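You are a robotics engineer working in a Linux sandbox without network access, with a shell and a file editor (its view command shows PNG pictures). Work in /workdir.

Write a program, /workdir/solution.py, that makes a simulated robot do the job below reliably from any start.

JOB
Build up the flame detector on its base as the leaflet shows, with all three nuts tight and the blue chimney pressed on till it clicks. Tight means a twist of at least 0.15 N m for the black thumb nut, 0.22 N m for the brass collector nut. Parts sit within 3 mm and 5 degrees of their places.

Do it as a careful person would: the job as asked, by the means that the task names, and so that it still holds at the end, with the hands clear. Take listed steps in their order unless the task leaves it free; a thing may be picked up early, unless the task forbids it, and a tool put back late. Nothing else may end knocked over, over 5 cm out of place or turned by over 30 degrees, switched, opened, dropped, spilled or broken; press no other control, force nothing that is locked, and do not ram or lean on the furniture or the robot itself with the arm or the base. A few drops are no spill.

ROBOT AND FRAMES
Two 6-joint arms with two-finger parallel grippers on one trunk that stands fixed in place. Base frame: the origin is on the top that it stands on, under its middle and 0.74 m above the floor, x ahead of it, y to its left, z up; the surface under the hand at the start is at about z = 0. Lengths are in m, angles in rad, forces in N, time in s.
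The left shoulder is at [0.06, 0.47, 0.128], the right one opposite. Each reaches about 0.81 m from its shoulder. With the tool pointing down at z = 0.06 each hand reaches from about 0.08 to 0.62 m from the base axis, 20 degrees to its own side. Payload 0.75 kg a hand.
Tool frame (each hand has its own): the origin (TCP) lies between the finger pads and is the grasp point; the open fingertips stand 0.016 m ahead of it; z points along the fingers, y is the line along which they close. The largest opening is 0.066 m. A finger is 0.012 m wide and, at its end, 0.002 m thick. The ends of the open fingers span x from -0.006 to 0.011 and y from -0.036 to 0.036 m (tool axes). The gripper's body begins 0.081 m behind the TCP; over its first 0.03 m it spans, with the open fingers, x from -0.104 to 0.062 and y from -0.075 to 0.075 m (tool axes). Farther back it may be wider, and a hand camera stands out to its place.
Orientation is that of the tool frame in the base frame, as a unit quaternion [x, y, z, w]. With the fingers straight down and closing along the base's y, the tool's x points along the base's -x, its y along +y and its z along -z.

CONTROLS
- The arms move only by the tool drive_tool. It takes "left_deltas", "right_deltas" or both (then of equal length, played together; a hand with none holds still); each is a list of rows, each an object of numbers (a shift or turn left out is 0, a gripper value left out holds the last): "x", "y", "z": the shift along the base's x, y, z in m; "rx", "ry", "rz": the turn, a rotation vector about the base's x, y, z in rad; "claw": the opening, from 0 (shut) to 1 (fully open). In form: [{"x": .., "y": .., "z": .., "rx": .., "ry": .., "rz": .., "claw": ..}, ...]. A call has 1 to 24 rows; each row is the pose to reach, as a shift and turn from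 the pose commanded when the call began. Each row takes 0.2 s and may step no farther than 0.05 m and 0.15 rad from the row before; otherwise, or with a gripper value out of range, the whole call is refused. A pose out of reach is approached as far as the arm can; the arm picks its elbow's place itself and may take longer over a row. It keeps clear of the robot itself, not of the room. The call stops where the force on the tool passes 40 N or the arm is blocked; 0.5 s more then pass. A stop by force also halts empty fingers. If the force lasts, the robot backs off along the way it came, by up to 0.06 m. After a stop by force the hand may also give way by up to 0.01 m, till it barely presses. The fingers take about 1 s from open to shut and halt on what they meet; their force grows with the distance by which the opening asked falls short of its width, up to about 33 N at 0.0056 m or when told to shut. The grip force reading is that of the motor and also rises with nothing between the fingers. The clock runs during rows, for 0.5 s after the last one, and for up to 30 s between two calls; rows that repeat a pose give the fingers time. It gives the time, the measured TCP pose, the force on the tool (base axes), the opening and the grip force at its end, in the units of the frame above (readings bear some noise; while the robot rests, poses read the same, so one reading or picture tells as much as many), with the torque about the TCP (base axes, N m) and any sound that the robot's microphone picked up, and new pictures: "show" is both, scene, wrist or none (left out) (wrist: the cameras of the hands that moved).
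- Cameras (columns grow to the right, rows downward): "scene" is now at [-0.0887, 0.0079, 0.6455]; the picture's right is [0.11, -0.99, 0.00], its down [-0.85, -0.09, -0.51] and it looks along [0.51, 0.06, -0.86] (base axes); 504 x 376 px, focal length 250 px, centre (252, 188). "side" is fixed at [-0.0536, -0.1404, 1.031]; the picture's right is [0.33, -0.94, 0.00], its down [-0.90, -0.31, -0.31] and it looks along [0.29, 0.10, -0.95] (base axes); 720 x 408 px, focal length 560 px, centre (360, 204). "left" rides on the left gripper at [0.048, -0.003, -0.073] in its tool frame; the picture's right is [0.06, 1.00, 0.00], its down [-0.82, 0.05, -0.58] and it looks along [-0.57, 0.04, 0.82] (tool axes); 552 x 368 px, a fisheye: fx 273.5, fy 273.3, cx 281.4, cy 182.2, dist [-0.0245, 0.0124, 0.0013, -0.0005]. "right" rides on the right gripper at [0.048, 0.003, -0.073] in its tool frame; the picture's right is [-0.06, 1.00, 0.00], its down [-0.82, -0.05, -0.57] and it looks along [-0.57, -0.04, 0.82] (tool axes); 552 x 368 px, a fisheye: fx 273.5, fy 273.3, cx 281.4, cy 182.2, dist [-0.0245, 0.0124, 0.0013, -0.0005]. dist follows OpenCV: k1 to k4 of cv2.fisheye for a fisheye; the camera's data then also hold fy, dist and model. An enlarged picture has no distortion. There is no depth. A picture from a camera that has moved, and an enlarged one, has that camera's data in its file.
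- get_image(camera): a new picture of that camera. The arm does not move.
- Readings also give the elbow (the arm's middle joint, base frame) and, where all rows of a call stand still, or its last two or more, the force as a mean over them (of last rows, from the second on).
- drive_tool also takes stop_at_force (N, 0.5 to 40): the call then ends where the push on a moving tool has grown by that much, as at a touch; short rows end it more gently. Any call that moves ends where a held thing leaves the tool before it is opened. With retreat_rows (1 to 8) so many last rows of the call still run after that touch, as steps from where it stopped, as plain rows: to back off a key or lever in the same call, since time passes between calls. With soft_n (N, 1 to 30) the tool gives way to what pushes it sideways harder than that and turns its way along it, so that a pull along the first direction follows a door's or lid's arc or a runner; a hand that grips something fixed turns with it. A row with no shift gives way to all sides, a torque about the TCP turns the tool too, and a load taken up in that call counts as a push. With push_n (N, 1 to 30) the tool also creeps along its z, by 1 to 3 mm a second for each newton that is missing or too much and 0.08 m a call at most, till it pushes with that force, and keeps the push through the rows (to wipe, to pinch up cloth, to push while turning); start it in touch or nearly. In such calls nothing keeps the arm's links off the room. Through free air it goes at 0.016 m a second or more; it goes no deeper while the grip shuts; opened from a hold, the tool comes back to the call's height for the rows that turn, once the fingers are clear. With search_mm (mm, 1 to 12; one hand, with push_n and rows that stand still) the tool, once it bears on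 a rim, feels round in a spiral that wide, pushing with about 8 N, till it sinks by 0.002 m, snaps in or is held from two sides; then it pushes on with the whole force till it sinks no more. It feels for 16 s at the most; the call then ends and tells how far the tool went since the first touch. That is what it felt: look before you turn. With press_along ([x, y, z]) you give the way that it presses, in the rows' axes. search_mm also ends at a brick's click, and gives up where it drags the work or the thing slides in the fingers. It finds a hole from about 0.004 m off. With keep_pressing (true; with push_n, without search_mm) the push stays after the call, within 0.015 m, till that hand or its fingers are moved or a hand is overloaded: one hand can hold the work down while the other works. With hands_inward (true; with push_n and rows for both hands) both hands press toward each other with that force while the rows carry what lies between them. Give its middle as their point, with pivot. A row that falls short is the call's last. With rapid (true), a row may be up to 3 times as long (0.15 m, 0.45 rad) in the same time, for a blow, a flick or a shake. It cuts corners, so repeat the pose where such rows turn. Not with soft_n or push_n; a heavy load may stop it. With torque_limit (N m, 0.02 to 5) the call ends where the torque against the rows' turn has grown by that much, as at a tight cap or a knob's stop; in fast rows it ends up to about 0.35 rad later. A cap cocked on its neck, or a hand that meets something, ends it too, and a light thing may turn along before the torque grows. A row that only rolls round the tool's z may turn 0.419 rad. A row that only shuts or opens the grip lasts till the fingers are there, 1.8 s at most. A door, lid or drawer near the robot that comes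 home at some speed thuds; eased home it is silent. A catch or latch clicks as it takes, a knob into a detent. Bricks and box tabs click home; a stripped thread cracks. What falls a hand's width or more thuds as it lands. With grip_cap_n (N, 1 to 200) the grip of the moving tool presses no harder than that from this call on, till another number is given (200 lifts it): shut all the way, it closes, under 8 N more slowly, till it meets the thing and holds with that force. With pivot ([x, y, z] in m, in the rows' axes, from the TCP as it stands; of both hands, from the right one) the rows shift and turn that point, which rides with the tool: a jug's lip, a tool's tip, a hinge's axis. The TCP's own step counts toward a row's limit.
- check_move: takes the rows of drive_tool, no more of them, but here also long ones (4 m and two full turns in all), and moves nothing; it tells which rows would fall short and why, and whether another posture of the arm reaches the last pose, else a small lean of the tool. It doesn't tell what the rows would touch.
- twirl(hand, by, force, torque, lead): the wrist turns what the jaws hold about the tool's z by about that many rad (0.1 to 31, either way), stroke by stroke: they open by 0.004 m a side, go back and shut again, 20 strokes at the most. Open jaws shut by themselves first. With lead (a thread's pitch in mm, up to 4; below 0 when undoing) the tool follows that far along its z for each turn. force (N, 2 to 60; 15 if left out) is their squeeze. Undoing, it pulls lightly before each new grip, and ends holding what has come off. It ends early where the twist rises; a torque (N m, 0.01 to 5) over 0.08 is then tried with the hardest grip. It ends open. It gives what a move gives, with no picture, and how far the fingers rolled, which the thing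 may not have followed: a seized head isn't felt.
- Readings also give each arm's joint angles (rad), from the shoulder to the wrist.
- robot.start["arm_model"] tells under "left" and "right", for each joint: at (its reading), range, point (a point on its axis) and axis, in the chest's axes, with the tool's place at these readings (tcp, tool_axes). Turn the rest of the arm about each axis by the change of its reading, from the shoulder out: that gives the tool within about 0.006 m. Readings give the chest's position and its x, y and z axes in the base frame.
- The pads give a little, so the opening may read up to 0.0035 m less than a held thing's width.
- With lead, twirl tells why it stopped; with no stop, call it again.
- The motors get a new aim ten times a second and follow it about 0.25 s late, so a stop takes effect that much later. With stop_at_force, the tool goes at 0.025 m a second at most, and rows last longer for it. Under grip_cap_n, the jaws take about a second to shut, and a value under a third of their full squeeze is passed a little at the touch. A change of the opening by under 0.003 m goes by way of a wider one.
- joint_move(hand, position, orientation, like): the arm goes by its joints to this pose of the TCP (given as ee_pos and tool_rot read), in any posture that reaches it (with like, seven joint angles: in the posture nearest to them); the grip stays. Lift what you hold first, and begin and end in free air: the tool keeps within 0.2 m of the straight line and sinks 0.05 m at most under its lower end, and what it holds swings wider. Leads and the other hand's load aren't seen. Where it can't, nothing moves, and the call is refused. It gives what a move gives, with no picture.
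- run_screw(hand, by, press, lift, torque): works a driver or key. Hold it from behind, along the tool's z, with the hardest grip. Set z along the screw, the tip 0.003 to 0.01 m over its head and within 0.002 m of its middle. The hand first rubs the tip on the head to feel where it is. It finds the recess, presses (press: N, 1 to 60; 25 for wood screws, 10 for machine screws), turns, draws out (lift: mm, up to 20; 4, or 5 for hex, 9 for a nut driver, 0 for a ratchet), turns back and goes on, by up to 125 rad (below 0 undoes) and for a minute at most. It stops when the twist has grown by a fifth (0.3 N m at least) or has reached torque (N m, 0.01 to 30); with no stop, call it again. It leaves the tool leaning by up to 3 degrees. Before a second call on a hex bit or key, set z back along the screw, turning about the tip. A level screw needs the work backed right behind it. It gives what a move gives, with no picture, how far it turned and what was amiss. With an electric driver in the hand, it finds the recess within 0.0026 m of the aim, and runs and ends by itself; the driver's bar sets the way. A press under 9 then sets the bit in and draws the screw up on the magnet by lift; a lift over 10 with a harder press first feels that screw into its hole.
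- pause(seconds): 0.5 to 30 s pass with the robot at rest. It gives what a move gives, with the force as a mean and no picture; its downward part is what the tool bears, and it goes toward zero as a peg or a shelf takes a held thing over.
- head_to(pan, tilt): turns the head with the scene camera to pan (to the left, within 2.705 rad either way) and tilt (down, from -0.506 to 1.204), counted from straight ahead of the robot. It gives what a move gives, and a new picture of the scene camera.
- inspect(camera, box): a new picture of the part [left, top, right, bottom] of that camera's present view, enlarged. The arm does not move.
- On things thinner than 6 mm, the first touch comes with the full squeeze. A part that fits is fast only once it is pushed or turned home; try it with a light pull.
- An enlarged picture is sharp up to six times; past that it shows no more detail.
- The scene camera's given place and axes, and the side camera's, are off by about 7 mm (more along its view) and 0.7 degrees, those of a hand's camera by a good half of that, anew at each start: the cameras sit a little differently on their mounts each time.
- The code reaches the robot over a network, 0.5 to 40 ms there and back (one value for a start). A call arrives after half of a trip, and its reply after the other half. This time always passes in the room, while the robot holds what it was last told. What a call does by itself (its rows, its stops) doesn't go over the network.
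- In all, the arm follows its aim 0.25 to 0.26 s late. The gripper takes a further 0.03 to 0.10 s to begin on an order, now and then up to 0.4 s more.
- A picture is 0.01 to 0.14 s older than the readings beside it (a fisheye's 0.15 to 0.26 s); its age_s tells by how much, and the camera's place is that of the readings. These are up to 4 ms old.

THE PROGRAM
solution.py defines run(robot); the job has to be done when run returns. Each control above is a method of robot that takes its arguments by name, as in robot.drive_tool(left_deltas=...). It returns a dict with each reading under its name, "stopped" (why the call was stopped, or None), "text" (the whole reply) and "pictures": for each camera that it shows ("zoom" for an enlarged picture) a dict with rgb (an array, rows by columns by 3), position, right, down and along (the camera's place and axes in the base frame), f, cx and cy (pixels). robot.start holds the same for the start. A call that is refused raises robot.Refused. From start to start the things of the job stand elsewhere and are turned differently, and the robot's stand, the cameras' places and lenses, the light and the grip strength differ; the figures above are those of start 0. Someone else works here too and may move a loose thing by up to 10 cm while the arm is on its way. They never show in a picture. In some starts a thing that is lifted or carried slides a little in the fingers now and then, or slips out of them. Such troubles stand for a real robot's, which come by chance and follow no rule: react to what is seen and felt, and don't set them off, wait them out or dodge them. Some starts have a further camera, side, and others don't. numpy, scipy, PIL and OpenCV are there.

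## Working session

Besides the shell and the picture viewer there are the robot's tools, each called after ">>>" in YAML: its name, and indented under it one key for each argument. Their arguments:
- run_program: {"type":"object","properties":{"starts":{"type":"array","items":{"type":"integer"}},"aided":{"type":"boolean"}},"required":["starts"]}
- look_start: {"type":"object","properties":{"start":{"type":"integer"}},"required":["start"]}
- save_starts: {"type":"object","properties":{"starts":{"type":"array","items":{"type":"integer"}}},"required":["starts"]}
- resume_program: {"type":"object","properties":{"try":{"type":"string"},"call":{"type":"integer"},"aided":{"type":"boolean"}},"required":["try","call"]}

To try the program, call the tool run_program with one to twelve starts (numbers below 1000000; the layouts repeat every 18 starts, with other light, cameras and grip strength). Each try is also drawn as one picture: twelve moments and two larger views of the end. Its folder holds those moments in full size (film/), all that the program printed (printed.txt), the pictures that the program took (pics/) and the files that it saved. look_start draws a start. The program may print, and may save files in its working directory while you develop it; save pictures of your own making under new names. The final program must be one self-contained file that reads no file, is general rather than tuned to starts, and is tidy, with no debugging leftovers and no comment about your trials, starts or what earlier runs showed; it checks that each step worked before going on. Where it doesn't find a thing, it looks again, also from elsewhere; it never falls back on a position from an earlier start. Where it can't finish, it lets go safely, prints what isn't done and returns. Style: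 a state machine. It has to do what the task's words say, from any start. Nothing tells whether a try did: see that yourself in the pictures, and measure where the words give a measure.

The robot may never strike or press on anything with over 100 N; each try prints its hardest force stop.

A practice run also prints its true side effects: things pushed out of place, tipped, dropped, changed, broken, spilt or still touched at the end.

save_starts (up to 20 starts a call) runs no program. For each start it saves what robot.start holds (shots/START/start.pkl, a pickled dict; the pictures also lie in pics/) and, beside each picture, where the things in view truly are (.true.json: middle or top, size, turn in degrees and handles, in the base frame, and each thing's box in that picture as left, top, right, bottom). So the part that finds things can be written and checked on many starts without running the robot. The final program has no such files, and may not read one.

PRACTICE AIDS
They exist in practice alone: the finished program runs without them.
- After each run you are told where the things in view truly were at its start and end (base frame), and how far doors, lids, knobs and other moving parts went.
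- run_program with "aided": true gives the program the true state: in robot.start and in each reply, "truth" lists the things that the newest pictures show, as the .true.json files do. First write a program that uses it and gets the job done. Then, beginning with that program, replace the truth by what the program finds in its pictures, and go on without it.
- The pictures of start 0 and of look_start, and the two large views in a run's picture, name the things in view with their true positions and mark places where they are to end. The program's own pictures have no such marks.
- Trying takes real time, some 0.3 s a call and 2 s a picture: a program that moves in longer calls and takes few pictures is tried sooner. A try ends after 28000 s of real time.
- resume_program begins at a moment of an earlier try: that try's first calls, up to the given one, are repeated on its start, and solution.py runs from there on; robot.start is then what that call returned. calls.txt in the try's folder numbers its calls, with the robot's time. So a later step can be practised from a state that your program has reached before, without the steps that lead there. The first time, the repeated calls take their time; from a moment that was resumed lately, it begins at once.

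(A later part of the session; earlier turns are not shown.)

```bash
cd /workdir; for s in 53 49; do echo "=== $s"; awk '/== CENTRE/{p=1} p&&/== SCREW/{exit} p' runs/019_start$s/trace.txt | cut -c1-170; done
```

```text
=== 53
605 == CENTRE 8 left t 1243.4
605 ## MODE 0 None
611 placed [0.6, 0.67, (0.55, 0.64)] p [ 0.2  0.6 88.6] tilt 0.3 yaw -0.0 TRUE [ 1.  1. 88.] yaw 58 tilt 0 base [254.  59.] -91
612   tube off -0.24 raw y -0.24 x -0.09 xy [0.13, -0.22] above 6.6 sup 0.70 0.90 top in tool [-2.3  1.3 31.7]
614   settle calls 2 miss [-0.   0.  -0.4] [ 0.3  0.  -0.2]
615   push [-0.  -0.  -6.4] went [-0.5  1.1 -6.4] F [ 0.5 -2.1  2.4] w 47.0 [] TRUE [ 1.  1. 88.] yaw 58 tilt 0 base [254.  59.] -91
616   tube off -0.26 raw y -0.26 x -0.12 xy [0.16, -0.23] above 6.6 sup 0.68 0.92 top in tool [ 2.4 -3.  19.5]
617   grip 19.15 w 18.7 g 0.0 []
619   tube off -0.09 raw y -0.09 x -0.07 xy [0.09, -0.07] above 6.7 sup 0.67 0.90 top in tool [ 3.5 -3.5 16.7]
620   grip 19.80 w 19.8 g 0.2 []
622   tube off -0.09 raw y -0.09 x -0.11 xy [0.13, -0.07] above 6.6 sup 0.68 0.90 top in tool [ 3.1 -3.3 16. ]
623   grip 19.08 w 19.1 g 0.2 []
625   tube off -0.09 raw y -0.09 x -0.11 xy [0.12, -0.07] above 6.6 sup 0.67 0.90 top in tool [ 3.4 -4.2 16. ]
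626   rise 15 went [-0.1 -0.4 12.6] w 47.1 []
632 placed [0.6, 0.69, (0.55, 0.59)] p [ 0.3  0.5 88.6] tilt 0.3 yaw 0.1 TRUE [ 1.  1. 88.] yaw 59 tilt 0 base [254.  59.] -91
633   tube off -0.04 raw y -0.06 x -0.25 xy [-0.01, -0.25] above 6.6 sup 0.63 0.89 top in tool [ 0.5  3.2 45.4]
=== 49
543 == CENTRE 8 left t 1208.9
543 ## MODE 1 None
549 placed [0.52, 0.61, (0.52, 0.63)] p [ 0.5  0.2 87.7] tilt 0.2 yaw -0.0 TRUE [ 1.  1. 88.] yaw 250 tilt 0 base [254.  60.] -90
550   tube off -0.94 raw y -0.22 x 0.85 xy [-0.8, -0.38] above 6.8 sup 0.68 0.80 top in tool [-1.6  0.7 31.1]
552   settle calls 2 miss [-0.2  0.2  0.2] [-0.1  0.1 -0.2]
553   push [-0.  -0.  -5.8] went [-0.3  0.4 -4.6] F [ 0.9 -0.6  2.4] w 46.7 [] TRUE [ 1.  1. 88.] yaw 250 tilt 0 base [254.  60.] -90
554   tube off -0.92 raw y -0.22 x 0.78 xy [-0.72, -0.37] above 6.7 sup 0.68 0.81 top in tool [ 2.9 -2.1 20.6]
555   grip 17.73 w 17.5 g 0.1 []
557   tube off -0.94 raw y -0.24 x 0.86 xy [-0.8, -0.39] above 6.8 sup 0.69 0.80 top in tool [ 3.6 -2.1 18.7]
558   grip 16.18 w 15.5 g 0.2 []
560   tube off -0.55 raw y 0.15 x 0.81 xy [-0.83, -0.0] above 6.8 sup 0.68 0.80 top in tool [ 3.5 -2.4 17.7]
561   grip 15.78 w 15.8 g 0.1 []
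563   tube off -0.56 raw y 0.15 x 0.81 xy [-0.83, -0.0] above 6.8 sup 0.68 0.79 top in tool [ 3.6 -2.3 17. ]
564   grip 14.60 w 14.8 g 0.6 []
566   tube off -0.56 raw y 0.14 x 0.78 xy [-0.8, -0.0] above 6.8 sup 0.67 0.79 top in tool [ 4.  -2.1 16.7]
567   grip 13.21 w 12.9 g 0.8 []
569   tube off -0.43 raw y 0.28 x 0.55 xy [-0.59, 0.18] above 6.8 sup 0.67 0.78 top in tool [ 3.7 -2.5 16.8]
570   grip 13.35 w 13.1 g 0.1 []
572   tube off -0.44 raw y 0.27 x 0.53 xy [-0.57, 0.16] above 6.8 sup 0.67 0.78 top in tool [ 3.5 -2.3 16.5]
573   rise 15 went [-0.1  1.6 14.5] w 47.4 []
579 placed [0.54, 0.63, (0.52, 0.58)] p [ 0.5 -0.2 88.4] tilt 0.1 yaw 0.1 TRUE [ 1.  1. 88.] yaw 250 tilt 0 base [254.  60.] -90
580   tube off -0.62 raw y -0.65 x 0.15 xy [-0.66, 0.03] above 6.8 sup 0.59 0.75 top in tool [ 1.6  3.7 42.9]
582   settle calls 2 miss [-0.3  0.2 -0.7] [-0.1  0.  -0. ]
583   push [-0.  -0.  -6.7] went [ 0.4  0.8 -5.8] F [ 0.  -1.7  2.5] w 47.4 [] TRUE [ 1.  1. 88.] yaw 250 tilt 0 base [254.  60.] -90
584   tube off -0.64 raw y -0.65 x 0.02 xy [-0.64, -0.1] above 6.6 sup 0.60 0.72 top in tool [ 2.9 -3.4 20.4]
585   grip 20.50 w 20.3 g 0.4 []
587   tube off -0.53 raw y -0.54 x 0.10 xy [-0.55, 0.01] above 6.8 sup 0.60 0.73 top in tool [ 2.3 -4.1 18.3]
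588   grip 20.78 w 21.4 g 0.0 []
590   tube off -0.53 raw y -0.54 x 0.13 xy [-0.55, 0.04] above 6.8 sup 0.60 0.73 top in tool [ 2.1 -4.1 17.8]
591   grip 19.85 w 20.4 g 0.3 []
593   tube off -0.53 raw y -0.53 x 0.13 xy [-0.55, 0.04] above 6.8 sup 0.60 0.73 top in tool [ 1.6 -3.9 16.8]
594   grip 18.53 w 18.4 g 0.7 []
596   tube off -0.50 raw y -0.51 x 0.08 xy [-0.52, -0.01] above 6.8 sup 0.59 0.73 top in tool [ 1.9 -4.2 16.4]
597   grip 18.35 w 18.6 g 0.5 []
599   tube off -0.53 raw y -0.54 x 0.11 xy [-0.55, 0.01] above 6.9 sup 0.60 0.73 top in tool [ 1.3 -4.3 16.1]
600   grip 17.51 w 17.4 g 0.0 []
602   tube off -0.44 raw y -0.45 x 0.06 xy [-0.46, -0.02] above 6.8 sup 0.58 0.74 top in tool [ 1.4 -5.3 16.1]
603   rise 15 went [-1.2  0.7 15.7] w 47.3 []
609 placed [0.55, 0.62, (0.54, 0.64)] p [ 0.5 -0.1 88. ] tilt 0.1 yaw 0.0 TRUE [ 1.  1. 88.] yaw 248 tilt 0 base [254.  60.] -90
610   tube off -0.52 raw y 0.20 x 0.35 xy [-0.38, 0.13] above 6.8 sup 0.68 0.81 top in tool [ 2.3 -0.9 45.5]
614   settle calls 4 miss [0.1 0.9 1. ] [-0.1 -0.   0.1]
615   push [-0. -0. -5.] went [-0.3  0.4 -4.8] F [ 0.7 -1.2  1.8] w 47.3 [] TRUE [ 1.  1. 88.] yaw 248 tilt 0 base [254.  60.] -90
616   tube off -0.50 raw y 0.20 x 0.26 xy [-0.29, 0.15] above 6.7 sup 0.66 0.80 top in tool [ 2.6 -1.3 19.8]
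617   grip 15.77 w 15.3 g 0.1 []
619   tube off -0.52 raw y 0.18 x 0.34 xy [-0.37, 0.12] above 6.8 sup 0.68 0.80 top in tool [ 3.  -1.6 18.3]
620   grip 15.54 w 15.7 g 0.0 []
622   tube off -0.52 raw y 0.18 x 0.36 xy [-0.38, 0.12] above 6.9 sup 0.68 0.80 top in tool [ 3.4 -2.  18. ]
623   grip 15.33 w 15.4 g 0.2 []
625   tube off -0.53 raw y 0.18 x 0.37 xy [-0.39, 0.11] above 6.9 sup 0.68 0.80 top in tool [ 3.2 -2.7 17.6]
626   grip 15.82 w 15.5 g 0.0 []
628   tube off -0.39 raw y 0.31 x 0.35 xy [-0.4, 0.25] above 6.8 sup 0.65 0.78 top in tool [ 3.5 -1.8 17. ]
629   grip 13.31 w 13.5 g 0.0 []
631   tube off -0.39 raw y 0.32 x 0.35 xy [-0.4, 0.25] above 6.9 sup 0.67 0.78 top in tool [ 3.4 -2.5 16.8]
632   grip 13.98 w 13.4 g 0.3 []
634   tube off -0.38 raw y 0.32 x 0.34 xy [-0.39, 0.25] above 6.8 sup 0.66 0.78 top in tool [ 3.8 -2.1 16.4]
635   grip 12.42 w 13.0 g 0.6 []
637   tube off -0.42 raw y 0.29 x 0.35 xy [-0.39, 0.22] above 6.8 sup 0.66 0.79 top in tool [ 3.6 -2.1 16.2]
638   rise 15 went [-0.6  1.5 16.6] w 46.9 []
644 placed [0.55, 0.64, (0.55, 0.57)] p [ 0.4 -0.2 88.5] tilt 0.0 yaw 0.1 TRUE [ 1.  1. 88.] yaw 248 tilt 0 base [254.  60.] -90
645   tube off -0.43 raw y -0.45 x 0.15 xy [-0.47, 0.06] above 6.7 sup 0.59 0.76 top in tool [ 2.4  3.4 44.8]
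646   settle calls 1 miss [-0.4 -0.4  0.1] [-0.  -0.1 -0.1]
647   push [-0.  -0.  -5.9] went [ 0.5 -0.6 -6.8] F [ 0.8 -0.9  0.2] w 46.9 [] TRUE [ 1.  1. 88.] yaw 248 tilt 0 base [254.  60.] -90
648   tube off -0.44 raw y -0.45 x -0.04 xy [-0.44, -0.12] above 6.5 sup 0.61 0.72 top in tool [ 3.6 -3.3 19.1]
649   grip 20.04 w 19.8 g 0.2 []
651   tube off -0.40 raw y -0.42 x 0.15 xy [-0.43, 0.07] above 6.8 sup 0.60 0.74 top in tool [ 2.8 -3.3 16.3]
652   grip 19.36 w 18.9 g 0.0 []
654   tube off -0.28 raw y -0.29 x 0.08 xy [-0.3, 0.03] above 6.8 sup 0.60 0.74 top in tool [ 2.5 -4.  16.1]
655   grip 20.18 w 20.0 g 0.0 []
657   tube off 0.11 raw y 0.11 x -0.13 xy [0.13, -0.11] above 6.9 sup 0.60 0.75 top in tool [ 2.3 -3.4 16. ]
658   rise 15 went [-0.1  1.3 14.3] w 46.7 []
664 placed [0.55, 0.62, (0.55, 0.64)] p [ 0.2 -0.  88.1] tilt 0.2 yaw -0.1 TRUE [ 1.  1. 88.] yaw 247 tilt 0 base [254.  60.] -90
665   tube off -0.72 raw y -0.00 x -0.18 xy [0.18, 0.03] above 6.9 sup 0.66 0.82 top in tool [ 2.1 -0.3 45.9]
667   settle calls 2 miss [ 0.2  0.5 -0.2] [ 0.2 -0.2 -0.2]
668   push [-0.  -0.  -6.2] went [-0.3  0.3 -6. ] F [-0.6 -0.8  2.6] w 46.7 [] TRUE [ 1.  1. 88.] yaw 247 tilt 0 base [254.  60.] -90
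669   tube off -0.70 raw y -0.00 x -0.29 xy [0.29, 0.05] above 6.7 sup 0.64 0.82 top in tool [ 2.4 -1.4 20.1]
670   grip 16.14 w 16.1 g 0.0 []
672   tube off -0.72 raw y -0.02 x -0.18 xy [0.18, 0.01] above 6.9 sup 0.64 0.81 top in tool [ 3.8 -1.9 17.9]
673   grip 16.06 w 15.6 g 0.0 []
675   tube off -0.72 raw y -0.02 x -0.19 xy [0.19, 0.02] above 6.9 sup 0.64 0.81 top in tool [ 3.8 -2.1 17.5]
676   grip 15.12 w 15.1 g 0.1 []
678   tube off -0.32 raw y 0.38 x 0.04 xy [-0.1, 0.37] above 6.9 sup 0.65 0.79 top in tool [ 3.5 -1.9 16.6]
679   grip 14.16 w 14.2 g 0.2 []
681   tube off -0.32 raw y 0.39 x 0.04 xy [-0.11, 0.37] above 6.9 sup 0.65 0.80 top in tool [ 3.9 -2.8 16.5]
682   grip 15.28 w 15.0 g 0.2 []
684   tube off -0.31 raw y 0.40 x 0.06 xy [-0.13, 0.38] above 6.9 sup 0.65 0.80 top in tool [ 2.8 -3.1 16.5]
685   grip 15.32 w 15.0 g 0.4 []
687   tube off -0.30 raw y 0.41 x 0.06 xy [-0.14, 0.39] above 6.9 sup 0.64 0.79 top in tool [ 3.1 -2.3 16.2]
688   grip 12.96 w 13.7 g 1.5 []
690   tube off -0.28 raw y 0.42 x 0.07 xy [-0.15, 0.4] above 6.9 sup 0.65 0.79 top in tool [ 3.6 -2.7 16.1]
691   rise 15 went [-0.3  0.7 14.6] w 46.7 []
697 placed [0.55, 0.64, (0.55, 0.56)] p [ 0.3 -0.3 88.5] tilt 0.1 yaw 0.1 TRUE [ 1.  1. 88.] yaw 247 tilt 0 base [254.  60.] -90
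698   tube off -0.13 raw y -0.16 x 0.31 xy [-0.21, 0.27] above 6.8 sup 0.58 0.78 top in tool [ 2.9  2.4 43.3]
704 placed [0.56, 0.63, (0.54, 0.64)] p [ 0.3 -0.3 88.2] tilt 0.1 yaw 0.0 TRUE [ 1.  1. 88.] yaw 247 tilt 0 base [254.  60.] -90
705   tube off -0.27 raw y 0.44 x 0.05 xy [-0.13, 0.43] above 6.8 sup 0.67 0.81 top in tool [ 0.2 -0.3 34.9]
708   settle calls 3 miss [-0.1  0.5 -0.3] [-0.   0.2 -0. ]
709   push [-0.  -0.  -6.3] went [ 0.4  0.1 -6.6] F [ 0.6 -0.9  2.6] w 46.7 [] TRUE [ 1.  1. 88.] yaw 247 tilt 0 base [254.  60.] -90
710   tube off -0.27 raw y 0.43 x -0.01 xy [-0.07, 0.42] above 6.7 sup 0.67 0.80 top in tool [ 3.1 -1.8 19.2]
711   grip 16.81 w 16.5 g 0.0 []
713   tube off -0.27 raw y 0.42 x 0.06 xy [-0.13, 0.41] above 6.9 sup 0.67 0.80 top in tool [ 3.3 -2.4 17.4]
714   grip 17.27 w 17.4 g 0.0 []
716   tube off -0.28 raw y 0.42 x 0.03 xy [-0.1, 0.41] above 6.8 sup 0.68 0.80 top in tool [ 3.2 -2.9 16.2]
717   grip 17.81 w 17.6 g 0.7 []
719   tube off -0.29 raw y 0.41 x 0.04 xy [-0.11, 0.4] above 6.8 sup 0.65 0.80 top in tool [ 4.4 -3.7 15.8]
720   grip 18.65 w 18.9 g 0.6 []
722   tube off -0.31 raw y 0.39 x 0.01 xy [-0.08, 0.39] above 6.8 sup 0.66 0.79 top in tool [ 4.2 -3.5 15.8]
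723   grip 17.80 w 17.4 g 0.0 []
725   tube off -0.30 raw y 0.40 x 0.03 xy [-0.1, 0.39] above 6.8 sup 0.65 0.80 top in tool [ 4.2 -3.3 15.8]
726   grip 16.80 w 16.9 g 0.7 []
728   tube off -0.06 raw y 0.64 x 0.08 xy [-0.19, 0.61] above 6.8 sup 0.67 0.80 top in tool [ 3.2 -2.6 15.8]
729   rise 15 went [-0.8  2.  14.2] w 47.0 []
735 placed [0.56, 0.62, (0.53, 0.59)] p [ 0.3 -0.6 88.5] tilt 0.1 yaw 0.0 TRUE [ 1.  1. 88.] yaw 246 tilt 0 base [254.  60.] -90
736   tube off -0.21 raw y -0.23 x 0.50 xy [-0.32, 0.45] above 6.7 sup 0.58 0.76 top in tool [ 0.1  3.  43.9]
738   settle calls 2 miss [ 0.3 -0.5  0.5] [ 0.   0.1 -0. ]
739   push [-0.  -0.  -5.5] went [ 0.8 -0.9 -5.4] F [ 0.1 -1.2  2.1] w 47.0 [] TRUE [ 1.  1. 88.] yaw 246 tilt 0 base [254.  60.] -90
740   tube off -0.21 raw y -0.22 x 0.34 xy [-0.28, 0.3] above 6.5 sup 0.58 0.73 top in tool [ 4.  -3.1 20.1]
741   grip 19.52 w 19.7 g 0.1 []
743   tube off -0.22 raw y -0.23 x 0.51 xy [-0.32, 0.46] above 6.8 sup 0.59 0.76 top in tool [ 3.6 -3.8 18.7]
744   grip 20.34 w 19.8 g 0.0 []
746   tube off -0.22 raw y -0.23 x 0.46 xy [-0.31, 0.42] above 6.7 sup 0.59 0.75 top in tool [ 3.1 -3.9 17.7]
747   grip 20.06 w 19.9 g 0.0 []
749   tube off -0.22 raw y -0.23 x 0.49 xy [-0.32, 0.44] above 6.8 sup 0.60 0.75 top in tool [ 3.2 -3.7 16.9]
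750   grip 19.21 w 18.8 g 0.1 []
752   tube off -0.10 raw y -0.11 x 0.41 xy [-0.18, 0.39] above 6.8 sup 0.60 0.76 top in tool [ 2.5 -4.3 16.7]
753   grip 20.12 w 19.7 g 0.0 []
755   tube off -0.09 raw y -0.10 x 0.41 xy [-0.17, 0.39] above 6.8 sup 0.60 0.75 top in tool [ 2.3 -3.6 16.6]
756   grip 18.28 w 17.7 g 0.0 []
758   tube off -0.09 raw y -0.10 x 0.37 xy [-0.17, 0.35] above 6.8 sup 0.59 0.76 top in tool [ 3.  -3.7 16.3]
759   grip 18.29 w 18.0 g 0.2 []
761   tube off -0.08 raw y -0.09 x 0.34 xy [-0.15, 0.32] above 6.7 sup 0.60 0.76 top in tool [ 2.8 -4.1 16.2]
762   rise 15 went [-0.6  2.2 14.4] w 46.6 []
```

```bash
cd /workdir && cp -r src dev/src_019 && wc -l src/*.py && cat src/g_job.py
```

```text
   305 src/a_geometry.py
   161 src/b_parts.py
   295 src/c_vision.py
   255 src/d_arm.py
   348 src/e_plan.py
   234 src/f_scene.py
   723 src/g_job.py
  2321 total


# ---------------------------------------------------------------------------
# The job as a state machine: each state is a method that gives the next one
# ---------------------------------------------------------------------------

SETBACKS_A_STEP = 14
TRIES_A_GRASP = 4
BASE_CORNERS = grid([-0.04, 0.04], [-0.07, 0.07], [0.03])
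SEARCH_PLACES = np.vstack([grid([0.13, 0.33], [-0.11, 0.11, -0.31, 0.31], [0]), grid([0.02], [-0.2, 0.2], [0])])
ABOUT_THERE = Belief(4 * MM, 1.5 * DEG)
GUIDING_FORCE = 8
CLICK_FORCE = 30
PAD_FRICTION = 0.55
SLIPPING_TWIST = 0.27
SURE_SURPLUS = 0.24
PITCH = 1 * MM
LOOSE = 2.2 * MM
IN_LINE = 0.18 * MM


def gentle_grip(kind):
    """The squeeze with which the fingers slip on a nut before they turn the base along."""
    return SLIPPING_TWIST / (PAD_FRICTION * kind.width)


class Job:
    def __init__(self, robot):
        self.robot, self.sounds = robot, []
        self.arms = [Arm(robot, side, self.sounds) for side in ("left", "right")]
        self.arm, self.other = self.arms
        self.world = World(self.arms)
        self.planner = Planner(self.world, self.arms)
        self.scene = Scene(robot, self.world)
        self.link = np.zeros(3)     # the shift from the watching arm's frame to the working arm's
        self.base = None            # the base as the working arm last saw it
        self.thing = None           # the part in work
        self.held = None            # its pose in the tool, while it is held
        self.tries = 0              # how often it has been brought over its place with this grasp
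        self.surplus = 0.0          # the sum of the twists felt on it beyond what is asked
        self.fast = False           # whether it has been tightened
        self.in_line = False        # whether the tube has been centred in the brass nut
        self.presses = 0            # how often the chimney has been pressed on
        self.calibrated, self.base_from_head = False, None
        self.setbacks = [0] * (len(STEPS) + 1)

    @property
    def step(self):
        return STEPS[len(self.world.fitted)]

    @property
    def clicked(self):
        """Whether the last thing heard of the chimney was its click, and not the pop with which it comes loose."""
        return self.sounds[-1:] not in ([], ["pop"])

    @property
    def blocked(self):
        """Whether the step has to wait for the tube to be centred."""
        return self.step.clicks and not self.in_line

    def run(self):
        state = self.survey
        while state is not None:
            try:
                state = state()
            except (Setback, self.robot.Refused, ValueError) as trouble:
                print(f"Step {min(len(self.world.fitted) + 1, len(STEPS))}: {trouble}.")
                if state in (self.give_up, self.finish):
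                    return
                state = self.again(self.recover)

    def again(self, state):
        """Counts a setback. Gives the state that is to make up for it, unless there have been too many."""
        self.setbacks[len(self.world.fitted)] += 1
        return state if self.setbacks[len(self.world.fitted)] <= SETBACKS_A_STEP else self.give_up

    # ----- States

    def survey(self):
        """The head's camera looks over the table; if it does not find the base, the hands' cameras look for it."""
        world, scene = self.world, self.scene
        self.park()
        scene.photograph()
        base = self.base_from_head = scene.find_base(scene.view)
        for arm in self.arms:
            if base is None:
                self.go(arm, pose([0.22, 0.2 * arm.shoulder[1], 0.24], DOWN))
                base = scene.find_base(arm.look(grid([0.08, 0.38], [-0.15, 0.15], [0]), 0), [arm.hand()])
                self.park()
        if base is None:
            raise Setback("the base is not to be seen")
        if not self.calibrated or length(gap(base, world.base)[:3]) > 8 * MM or abs(gap(base, world.base)[5]) > 4 * DEG:
            world.base = base
        scene.study(PLAIN_FIRST if self.calibrated else ())
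        return self.calibrate if not self.calibrated else self.choose if self.held is None else self.carry

    def calibrate(self):
        """Each hand camera sees the base from several sides, which gives the offsets of the joints."""
        sightings, rough = [], self.world.base
        for arm in self.arms:
            found_fingers = False
            for turn, lean, distance in ((0, 0.4, 0.11), (0.9, 0.1, 0.08), (0, 0, 0.08), (-0.9, 0.1, 0.08)):
                self.go_and_look([arm], apply(self.world.base, 0.04 * Z), distance, turn, lean, 45 * MM)
                found_fingers = found_fingers or arm.find_fingers()
                view, T = arm.look(apply(self.world.base, BASE_CORNERS), 0.012), self.world.base
                guesses = [U @ pose(R=about_z(a)) for U in nearer_and_farther(view, T) for a in (-0.06, 0, 0.06)]
                found = locate(view, BASE, guesses, 0.035, Belief(0.02, 0.1), [arm.hand()], keep=4)
                if found.support > 0.45:
                    sightings.append((arm, arm.q, inv(found.T) @ arm.tool))
                    self.solve_offsets(sightings, rough)
            if sum(seen[0] is arm for seen in sightings) < 2:
                raise Setback(f"the {arm.side} hand's camera does not find the base")
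        self.scene.correct(np.eye(4) if self.base_from_head is None else self.world.base @ inv(self.base_from_head))
        self.scene.study(PLAIN_FIRST)
        self.calibrated = True
        return self.choose

    def choose(self):
        """Chooses a part for the step and has a hand camera find just how it lies."""
        if self.blocked:
            return self.loosen
        plans = [(*self.planner.plan(self.step, thing), thing)
                 for thing in self.world.loose if thing.kind is self.step.kind]
        if not plans:
            return self.search
        _, grasp, self.thing = min(plans, key=lambda plan: plan[0])
        distance = 0.04 + min(self.thing.kind.radius, 0.035)
        for turn in (0.0, 1.2):
            self.go_and_look([grasp.arm] if grasp else self.arms, self.thing.middle, distance, turn)
            if self.examine(rough=True):
                return self.pick
        raise self.doubt()

    def search(self):
        """The hands' cameras look for the step's part: in its place, all over the table, and caught on the assembly."""
        kind, world = self.step.kind, self.world
        self.go_and_look(self.arms, apply(world.base @ self.step.seat, kind.middle), 0.07, 0.0, watched=True)
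        if self.observe_placed() is not None:
            return self.check
        middle = apply(world.base, 0.05 * Z)
        looks = [(place, self.arms, False) for place in SEARCH_PLACES] + [(middle, [arm], True) for arm in self.arms]
        for point, arms, caught in looks:
            if self.planner.viewpoint(arms, point, 0.1)[1] is not None:
                self.go_and_look(arms, point, 0.1, 0.0)
                view, hand = self.arm.look(point + grid([-0.11, 0.11], [-0.11, 0.11], [0]), 0), self.arm.hand()
                if caught:
                    view = view.placed(world.base @ inv(self.find_assembly(view, [hand], [world.base], [0]).T) @ view.T)
                self.scene.find_parts(view, [kind], [hand], caught)
            if any(thing.kind is kind for thing in world.loose):
                return self.choose
        print(f"No {kind.name} is to be seen.")
        self.scene.doubted = []
        return self.again(self.survey)

    def pick(self):
        thing, kind = self.thing, self.thing.kind
        grasp = self.reach_for(thing)
        arm, goal = grasp.arm, grasp.tool(thing.T)
        self.planner.failures.append((arm, goal, 3))
        arm.settle(grasp.tool(thing.T, grasp.rise), 0.9 * MM, 4)
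        to_ground = apply(goal, FINGERTIP * Z)[2] - self.world.ground(apply(goal, [0, grasp.opening / 2, 0]))
        for _ in range(2):
            to_go = gap(arm.tool, goal)[:3] @ -grasp.up
            if to_go > 2 * MM:
                arm.push(-grasp.up * (to_go + (4 * MM if to_ground < 2 * MM else 0)), 7)
        if gap(arm.tool, goal)[:3] @ -grasp.up > 4 * MM:
            raise Setback(f"the fingers met something on their way to the {kind.name}")
        held = squeezed(kind, inv(arm.tool) @ thing.T)
        arm.grip(0)
        if not self.holding():
            raise Setback(f"the fingers missed the {kind.name}")
        self.held, self.tries, self.fast = held, 0, False
        self.scene.doubted, self.planner.failures = [], []
        self.world.loose.remove(thing)
        self.lift()
        return self.carry

    def carry(self):
        """Sees how the part sits in the fingers."""
        arm, kind = self.arm, self.thing.kind
        T = arm.tool @ self.held
        found = self.find_held(arm.look(apply(T, kind.points), 7 * MM), T)
        if found.support > SEEN:
            self.held = inv(arm.tool) @ found.T
        return self.hover

    def hover(self):
        """Brings the part over its place, if it can be fitted as it is held."""
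        arm, step, held = self.arm, self.step, self.held
        seating = self.planner.seating(arm, step, held)[1]
        self.tries += 1
        if seating is None or self.tries > TRIES_A_GRASP or self.blocked:
            return self.set_down
        self.employ(arm, seating[:3, 3], watched=True)
        self.base = self.world.base
        self.go(arm, fitting(step.kind, self.target(step.clear + 14 * MM), held, seating))
        self.observe_held()
        return self.insert if angle(held[:3, 2], self.held[:3, 2]) < 5 * DEG else self.hover

    def insert(self):
        """Lines the part up with its mate, lowers it and lets it go if it has entered."""
        arm, step, kind = self.arm, self.step, self.step.kind

        def line_up(within, tries):
            goal = fitting(kind, self.target(step.entry + 3.5 * MM), self.held, arm.tool)
            arm.settle(goal, within, tries, step.clear - step.entry, self.held[:3, 3])
        line_up(1.5 * MM, 4)
        held = self.held
        self.observe_held()
        if angle(held[:3, 2], self.held[:3, 2]) > 5 * DEG:
            self.lift()
            return self.hover
        line_up(0.55 * MM, 8)
        self.sounds.clear()
        for _ in range(3):
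            before = self.seated(arm.tool @ self.held)[2, 3]
            stopped = arm.push(-self.base[:3, 2] * (before - step.let_go + 1.5 * MM), GUIDING_FORCE)["stopped"]
            after = self.seated(arm.tool @ self.held)[2, 3]
            if not stopped or after < step.let_go + 1.5 * MM or before - after < 1.5 * MM:
                break
        if step.clicks and self.clicked:
            return self.press
        self.observe_held()
        T = self.seated(arm.tool @ self.held)
        depth, aside = step.entry - T[2, 3], self.aside(T)
        if not (depth > 2.5 * MM and aside < 2.2 * MM or depth > 0 and aside < 1.1 * MM):
            self.lift()
            return self.hover
        if step.clicks:
            return self.press
        self.let_go(arm.tool @ self.held)
        return self.check

    def set_down(self):
        """Puts the held part on a free place of the table, to take it up afresh."""
        arm, thing = self.arm, self.thing
        goal = self.planner.resting(arm, self.step, thing, self.held, self.planner.spots(thing), {})[1]
        self.lay(self.planner.parting(arm, thing, self.held) if goal is None else goal)
        return self.again(self.choose)

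    def check(self):
        """Sees how the part sits on the assembly."""
        step, kind, world = self.step, self.step.kind, self.world
        place, found = apply(world.base @ step.seat, kind.middle), None
        self.employ(self.arm, place, watched=True)
        if length((self.arm.tool[:3, 3] - place)[:2]) < 0.04:
            found = self.observe_placed()
        if found is None:
            self.go_and_look([self.arm], place, 0.07, 0.8, watched=True)
            found = self.observe_placed()
        if found is None:
            print(f"The {kind.name} is not in its place.")
            self.fast = False
            return self.again(self.survey)
        T, to_fasten = self.seated(found), step.twist or step.clicks and not self.blocked
        high, tilt, centred = T[2, 3] - step.seat[2, 3], angle(T[:3, 2], Z), self.aside(T) < 2.5 * MM
        fast = self.clicked if step.clicks else self.fast or not step.twist
        if centred and high < 1.8 * MM and tilt < 3.8 * DEG and fast:
            world.fitted.append(Thing(kind, self.in_place(T)))
            print(f"Step {len(world.fitted)} is done: the {kind.name} is in its place.")
            self.fast = False
            return self.choose if len(world.fitted) < len(STEPS) else self.finish
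        self.thing, self.fast = Thing(kind, found, caught=True), False
        if to_fasten and centred and tilt < 10 * DEG and T[2, 3] < step.entry:
            return self.again(self.screw if step.twist else self.press)
        print(f"The {kind.name} does not sit right.")
        world.loose.append(self.thing)
        return self.again(self.pick)

    def screw(self):
        """Turns a nut down stroke by stroke with a gentle grip, and tightens it once it bears: the twist then rises,
        or the fingers begin to roll off the nut. The nut that clamps the tube is left loose till that is centred."""
        step, kind = self.step, self.step.kind
        lowest, height, span = self.straddle()
        arm, wide = self.arm, kind.width + 7 * MM
        pieces, lead, rolled = int(np.ceil(span / 1.25)), PITCH * span / (2 * np.pi), span
        idle, self.surplus = np.mean([arm.roll([(wide, span / 2)]) for _ in range(2)]), 0.0
        to_centre, way = step.clamps and not self.in_line, step.let_go - step.seat[2, 3]
        way = min(way, (self.seated(self.thing.T) - step.seat)[2, 3]) - LOOSE if to_centre else way + 3 * PITCH
        for _ in range(int(way / lead)):
            height = max(lowest[2], height - lead)
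            above = arm.tool[2, 3] - height
            sink = 0.4 * np.clip(above - np.clip(above, -1.5 * MM, 1.5 * MM), -3 * MM, 3 * MM)
            strokes, rolled = [(wide, -rolled), (0, span / pieces - rolled)], 0.0
            for _ in range(pieces):
                twist = arm.roll(strokes, gentle_grip(kind), sink) - idle
                strokes, sink, rolled = [(0, span / pieces)], 0.0, rolled + span / pieces
                if twist > 0.5 * step.twist or self.off_centre(lowest) > 5 * MM or not self.holding():
                    arm.roll([(wide, -rolled), (0, -rolled)])
                    rolled = self.tighten(min(span, 1.2), idle, lowest)
                    break
            if self.fast:
                break
        self.let_go(self.thing.T)
        return self.centre if to_centre and not self.fast else self.check
< truncated lines 305-486 >
... + 14 * MM, grasp.up)
        arm.approach(shifted(arm.tool, 10 * MM * Z), opening=FULL_OPENING)

    def look_down(self, arm, T):
        """Takes an open hand to this pose on the base, to find the part that has been set on the assembly."""
        self.employ(arm, self.world.base[:3, 3], watched=True)
        self.go(arm, self.world.base @ T, self.step.kind.width + 9 * MM)
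        found = self.observe_placed()
        if found is None:
            raise Setback(f"the {self.step.kind.name} is no longer on the assembly")
        self.thing.T = found

    def straddle(self):
        """Brings open fingers down round the part that has been set on the assembly, from straight above.
        Gives the hand's place for the part on its seat, its height for the part as it is now, and the angle through
        which it can roll."""
        step, kind = self.step, self.step.kind
        arm, T, span = self.planner.turning(step)
        rise = self.thing.points[:, 2].max() - apply(self.world.base @ T, FINGERTIP * Z)[2] + 4 * MM
        self.look_down(arm, shifted(T, (rise + 10 * MM) * Z))
        offset = apply(self.seated(self.thing.T), kind.waist) - apply(step.seat, kind.waist)
        lowest = self.base @ shifted(T, offset * [1, 1, 0])
        arm.pin_command()
        self.go(arm, shifted(lowest, rise * Z))
        arm.settle(shifted(lowest, rise * Z), 0.6 * MM, 6)
        height = lowest[2, 3] + max(0.0, offset[2] - 2 * MM)
        if arm.push(-Z * (arm.tool[2, 3] - height - 2 * MM), 8)["stopped"] or arm.tool[2, 3] > height + 6 * MM:
            raise Setback(f"the fingers do not get down round the {kind.name}")
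        return lowest[:3, 3], height, span

    def off_centre(self, place):
        return length((self.arm.tool[:3, 3] - place)[:2])

    def tighten(self, span, idle, place):
        """Turns on by small steps with the hardest grip until the twist is over what is asked time and again, by more
        than its noise can explain. Gives up on a nut that turns freely after all. Gives the angle rolled."""
        asked, rolled, twists = self.step.twist, 0.0, [0.0]
        if not self.holding():
            raise Setback(f"the {self.thing.kind.name} is no longer between the fingers")
        while rolled < span - 0.1 and not self.fast and self.off_centre(place) < 6 * MM \
                and (len(twists) < 5 or max(twists[-3:]) > 0.4 * asked):
            turn = np.clip((asked + 0.1 - twists[-1]) / 2.5, 0.025, 0.1)
            twists.append(self.arm.roll([(0, turn)]) - idle)
            rolled += turn
            self.surplus += max(0.0, twists[-1] - asked)
            self.fast = self.surplus > SURE_SURPLUS
        return rolled

    def nudge(self, side):
        """With the hand still, the finger on this side pushes the tube's end back, a little farther each time, until
        the tube is left in the middle of the brass nut. Gives how far off it is then."""
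        arm, top, wide = self.arm, 2 * BRASS_NUT.middle, BRASS_NUT.width + 9 * MM
        upright = swing(arm.tool[:3, 2], -self.base[:3, 2]) @ arm.tool[:3, :3]
        goal = pose(apply(self.thing.T, top), upright) @ inv(at(3, 2.5 * side, FINGERTIP / MM + 2.5))
        arm.settle(shifted(goal, 6 * MM * Z), 0.7 * MM, 4)
        arm.push(-Z * (arm.tool[2, 3] - goal[2, 3]), GUIDING_FORCE)
        off = side * self.observe_tube()
        aim = off + 0.6 * MM
        while off > IN_LINE / 2 and aim > -1.6 * MM:
            aim -= 0.7 * off + 0.1 * MM
            arm.grip(TUBE.width + 2 * max(0.0, side * apply(inv(arm.tool) @ self.thing.T, top)[1] + aim))
            arm.grip(wide)
            off = side * self.observe_tube()
        arm.rise(0.015)
        return side * off

    # ----- Seeing

    def solve_offsets(self, sightings, rough):
        """Fits the joints' offsets of both arms, and the base's place, to the hands' sightings of the base."""
        def base_at(values):
            return pose(rough[:3, 3] + [*values[12:14], 0], about_z(values[14]) @ rough[:3, :3])

        def errors(values):
            offsets = dict(zip(self.arms, values[:12].reshape(2, 6)))
            misses = [gap(arm.forward(q + offsets[arm]), base_at(values) @ tool) / np.repeat([2 * MM, 0.6 * DEG], 3)
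                      for arm, q, tool in sightings]
            return np.concatenate([*misses, values / np.repeat([3 * DEG, 9 * MM, 1.2 * DEG], [12, 2, 1])])
        values = least_squares(errors, np.zeros(15), loss="soft_l1", f_scale=2).x
        self.arms[0].offsets, self.arms[1].offsets = values[:12].reshape(2, 6)
        self.world.base = base_at(values)

    def examine(self, rough):
        """The working hand's camera finds the loose part in work near where it is thought to be."""
        arm, thing, kind = self.arm, self.thing, self.thing.kind
        screens = [arm.hand(), (self.world.assembly(), self.world.base)]
        if rough:
            around = thing.points if kind.keyed else thing.middle + grid(*[[-0.5, 0.5]] * 3) * kind.radius
            view, belief = arm.look(around, 16 * MM), Belief(6 * MM, 10 * DEG, point=kind.middle)
            found = locate(view, kind.body, kind.spins(thing.T) + kind.ways_to_lie(thing.middle), 16 * MM, belief,
                           screens, 1, 10, lambda T: T if thing.caught else self.world.rested(kind, T, view.eye))
            for _ in range(2):
                guesses = [U for T in kind.rocked(found.T) for U in nearer_and_farther(view, T)]
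                found = best([found, locate(view, kind.body, guesses, 8 * MM, belief, screens, 1, 6)])
        else:
            view = arm.look(thing.points, 6 * MM)
            found = locate(view, kind.body, kind.spins(thing.T), 6 * MM,
                           Belief(2 * MM, [2 * DEG, 2 * DEG, 4 * DEG], point=kind.middle), screens, 2, 4)
        found.support *= in_sight(view, kind.body, found.T, screens) if rough else 1
        seen = shows(view, kind, found, arm.hand())
        if seen:
            thing.T = kind.upright(found.T)
        return seen

    def find_held(self, view, T):
        """The held part in the working hand's view; it may have slid or swung between the pads."""
        arm, kind = self.arm, self.thing.kind
        belief = self.held_belief()
        found = locate(view, kind.body, [T], 4 * MM, belief, [arm.hand()])
        if found.support < 0.45:
            waist = pose(apply(T, kind.waist), arm.tool[:3, :3])
            swung = [waist @ pose(R=about_y(a)) @ inv(waist) @ T for a in np.arange(-40, 41, 10) * DEG]
            guesses = [U for T in swung for U in nearer_and_farther(view, T, (0.96, 1, 1.04))]
            farther = locate(view, kind.body, guesses, 8 * MM, belief, [arm.hand()], 1, 8)
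            found = farther if farther.support > found.support + 0.08 else found
        return found

    def held_belief(self):
        return Belief(np.array([2, 0.6, 2]) * MM, np.array([1.5, 3, 2]) * DEG, self.arm.tool[:3, :3],
                      self.thing.kind.waist)

    def take_views(self, focus):
        """Each hand's pictures of the whole assembly and of the focus points, in the working arm's frame."""
        shots = [np.vstack([apply(self.world.base, BASE_CORNERS), focus])] + [focus] * (not self.step.kind.keyed)
        own = [self.arm.look(points, 6 * MM) for points in shots]
        watching = [self.other.look(points - self.link, 9 * MM) for points in shots]
        return own, [view.placed(shifted(view.T, self.link)) for view in watching]

    def find_assembly(self, view, screens, guesses, turns):
        """The assembly near one of these poses; failing that, farther off and turned by these angles (degrees)."""
        body = self.world.assembly()
        found = best([fit([view], body, T, ABOUT_THERE, screens) for T in guesses]
                     + [locate(view, body, guesses, 8 * MM, ABOUT_THERE, screens, 1)])
        if found.support < 0.45:
            guesses = [guesses[0] @ pose(R=about_z(turn * DEG)) for turn in turns]
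            found = best([found, locate(view, body, guesses, 0.025, ABOUT_THERE, screens, 2)])
        return found

    def align(self, own, watching, poses):
        """Finds the assembly, behind the step's part at these poses, in both hands' views. Gives the watching views
        with their camera moved so that the two agree."""
        screens = [self.arm.hand()] + [(self.step.kind.body, T) for T in poses]
        known, any_turn = self.world.base, range(-15, 16, 3)
        watched = self.find_assembly(watching[0], screens, [known], any_turn)
        if watched.support < SEEN:
            watching, mine = [], self.find_assembly(own[0], screens, [known], any_turn)
        else:
            guesses = [T for T in (watched.T, known) if length(gap(T, watched.T)[3:]) < 3.5 * DEG]
            mine = self.find_assembly(own[0], screens, guesses, (0, -2, 2))
        if mine.support < SEEN or watching and length(gap(mine.T, watched.T)[3:]) > 6 * DEG:
            raise Setback("the hand's camera does not find the assembly")
        self.base = mine.T
        if watching:
            self.link = np.clip(self.link + gap(watched.T, mine.T)[:3], -12 * MM, 12 * MM)
        return [view.placed(mine.T @ inv(watched.T) @ view.T) for view in watching]

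    def refine(self, own, watching, T, belief, shifts=(np.zeros(3),)):
        """Fits the assembly and the step's part in all views at once, starting with the base shifted in these ways."""
        bodies, fits = (self.world.assembly(), self.step.kind.body), []
        for number, shift in enumerate(shifts):
            base, moved = shifted(self.base, shift), [view.placed(shifted(view.T, shift)) for view in watching]
            found = fit_pair(own, moved, bodies, [base, T, base], [ABOUT_THERE, belief, ABOUT_THERE],
                             [self.arm.hand()], (10, 6, 4, 3, 2, 2))
            fits.append((found[2].support + 0.02 * (number == 0), found))
        base, part, _ = max(fits, key=lambda pair: pair[0])[1]
        self.base, self.world.base = base.T, levelled(base.T, BASE_FEET)
        return part

    def observe_held(self):
        """Both cameras see the held part over the assembly. A wide part hides much of it from the hand's own camera,
        so the watching camera also has a say in where the base is."""
        arm, step, kind = self.arm, self.step, self.step.kind
        if not self.holding():
            raise Setback("the part slipped out of the fingers")
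        T, belief = arm.tool @ self.held, self.held_belief()
        own, watching = self.take_views(np.vstack([apply(T, kind.points), self.target(step.entry - 4 * MM)[:3, 3]]))
        found = self.find_held(own[-1], T)
        T = found.T if found.support > SEEN else T
        watching = self.align(own, watching, [T])
        screens = [arm.hand(), (self.world.assembly(), self.base)]
        if not kind.keyed:
            ray = unit(T[:3, 3] - own[0].eye)
            T = best(fit(own[-1:] + watching[-1:], kind.body, shifted(T, ray * along), belief, screens, (6, 4, 3, 2), T)
                     for along in np.array([0, -1.5, 1.5, -3, 3]) * MM).T
        shifts = [(T - U)[:3, 3] for view in watching[-1:] for _, U in slide(view, kind.body, T, 12 * MM, screens)]
        shifts = [np.zeros(3)] + [shift for shift in shifts if length(shift) > MM]
        found = self.refine(own, watching, T, belief, shifts)
        if found.support < LIKELY:
            raise Setback(f"the {kind.name} is not to be seen in the fingers")
        self.held = inv(arm.tool) @ found.T

    def observe_placed(self):
        """Both cameras look for the step's part at its seat or above it. Gives its pose, if it is there."""
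        step, kind = self.step, self.step.kind
        ends = [self.world.base @ step.raised(z) for z in (step.seat[2, 3], min(step.entry, step.let_go + 6 * MM))]
        own, watching = self.take_views(np.vstack([apply(T, kind.points) for T in ends]))
        watching = self.align(own, watching, ends)
        close, screens = own[-1:] + watching[-1:], [self.arm.hand(), (self.world.assembly(), self.base)]
        belief = Belief(np.array([1.5, 1.5, 2]) * MM, np.array([3, 3, 5]) * DEG, point=kind.middle)
        guesses = [self.target(z) for z in np.arange(step.seat[2, 3], step.entry + 2 * MM, 3 * MM)]
        guesses = guesses if kind.keyed else [U for T in guesses for U in kind.spins(T)]
        hits = [(score + sum(hit[0] for view in watching[-1:] for hit in slide(view, kind.body, U, MM, screens)), U, T)
                for T in guesses for score, U in slide(own[-1], kind.body, T, 2.5 * MM, screens)]
        hits.sort(key=lambda hit: -hit[0])
        found = best([Fit(guesses[0])] + [fit(close, kind.body, start, belief, screens, (16, 10, 6, 4, 3, 2), T)
                                          for _, U, T in hits[:3] for start in (U, T)])
        if found.support > LIKELY:
            found = self.refine(own, watching, found.T, belief)
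        there = found.support > (SURE if kind.keyed else 1.2 * SEEN) and shows(own[-1], kind, found, self.arm.hand())
        return found.T if there else None

    def observe_tube(self):
        """How far the tube's end is from the middle of the brass nut, along the line on which the fingers close."""
        arm, T = self.arm, self.thing.T
        end = pose((self.step.clear - self.seated(T)[2, 3]) * Z)
        view = arm.look(apply(T, BRASS_NUT.points), 3 * MM)
        nut = locate(view, BRASS_NUT.body, [T], 2 * MM, Belief(MM, 0.4 * DEG), [arm.hand(), (TUBE_END, T @ end)], 1)
        tube = locate(view, TUBE_END, [nut.T @ end], 1.5 * MM, Belief(np.array([1, 1, 0.5]) * MM, 0.05 * DEG),
                      [arm.hand(), (BRASS_NUT.body, nut.T)])
        if min(nut.support, tube.support) < SEEN:
            raise Setback("the tube is not to be seen in the brass nut")
        self.thing.T = nut.T
        return gap(nut.T @ end, tube.T)[:3] @ arm.tool[:3, 1]

    def target(self, z):
        """The pose of the step's part at this height over its mate."""
        step = self.step
        aside = self.world.fitted[step.mate].T[:3, 3] * [1, 1, 0] if step.mate is not None else 0
        return self.base @ shifted(step.raised(z), aside)

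    def seated(self, T):
        return inv(self.base) @ T

    def aside(self, T):
        """How far a part, posed on the base, is from the line down to its seat; a wide part, at its farther end."""
        ends = grid([0], [-0.048, 0.048] if self.step.kind.keyed else [0], [0])
        return np.linalg.norm((apply(T, ends) - apply(self.seated(self.target(0)), ends))[:, :2], axis=1).max()

    def in_place(self, T):
        """The likeliest pose on the base of a fitted part that was seen at this one: the fits leave it little play."""
        seat = self.seated(self.target(self.step.seat[2, 3]))
        shift, turn = np.clip(0.6 * (T - seat)[:3, 3] * [1, 1, 0], -0.5 * MM, 0.5 * MM), heading(T[:3, 0])
        return pose(seat[:3, 3] + shift * (not self.step.twist), about_z(0.6 * turn if self.step.kind.keyed else turn))


def run(robot):
    Job(robot).run()
```

```bash
cd /workdir && cat runs/019_start51/printed.txt | head -60; cat dev/tr.sh; wc -l runs/019_start51/trace.txt
```

```text
Step 2: the left hand does not get to its place.
The red gasket is not in its place.
No red gasket is to be seen.
No red gasket is to be seen.
No red gasket is to be seen.
No red gasket is to be seen.
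No red gasket is to be seen.
No red gasket is to be seen.
No red gasket is to be seen.
No red gasket is to be seen.
No red gasket is to be seen.
No red gasket is to be seen.
No red gasket is to be seen.
No red gasket is to be seen.
No red gasket is to be seen.
Not done: red gasket, detector housing, black thumb nut, black thumb nut, white insulator, collector tube, white insulator, brass collector nut, blue chimney
calls 670 wall 2514 cpu 281
#!/bin/bash
# tr.sh run from to [grep -v pattern]
awk -v a=$2 -v b=$3 '$1+0>=a && $1+0<=b' /workdir/runs/$1/trace.txt | sed 's/  */ /g; s/\[ /[/g; s/ \]/]/g; s/ base \[[^]]*\] -*[0-9]*//; s/stopped in row \([0-9]*\) ([a-z]* hand): the force on the tool changed[^]]*/stop\1/; s/ \[\]//; s/-0\.\([] ]\)/0\1/g; s/\.\([] ]\)/\1/g' | grep -Ev "${4:-^$}" | cut -c1-${W:-190}
288 runs/019_start51/trace.txt
```

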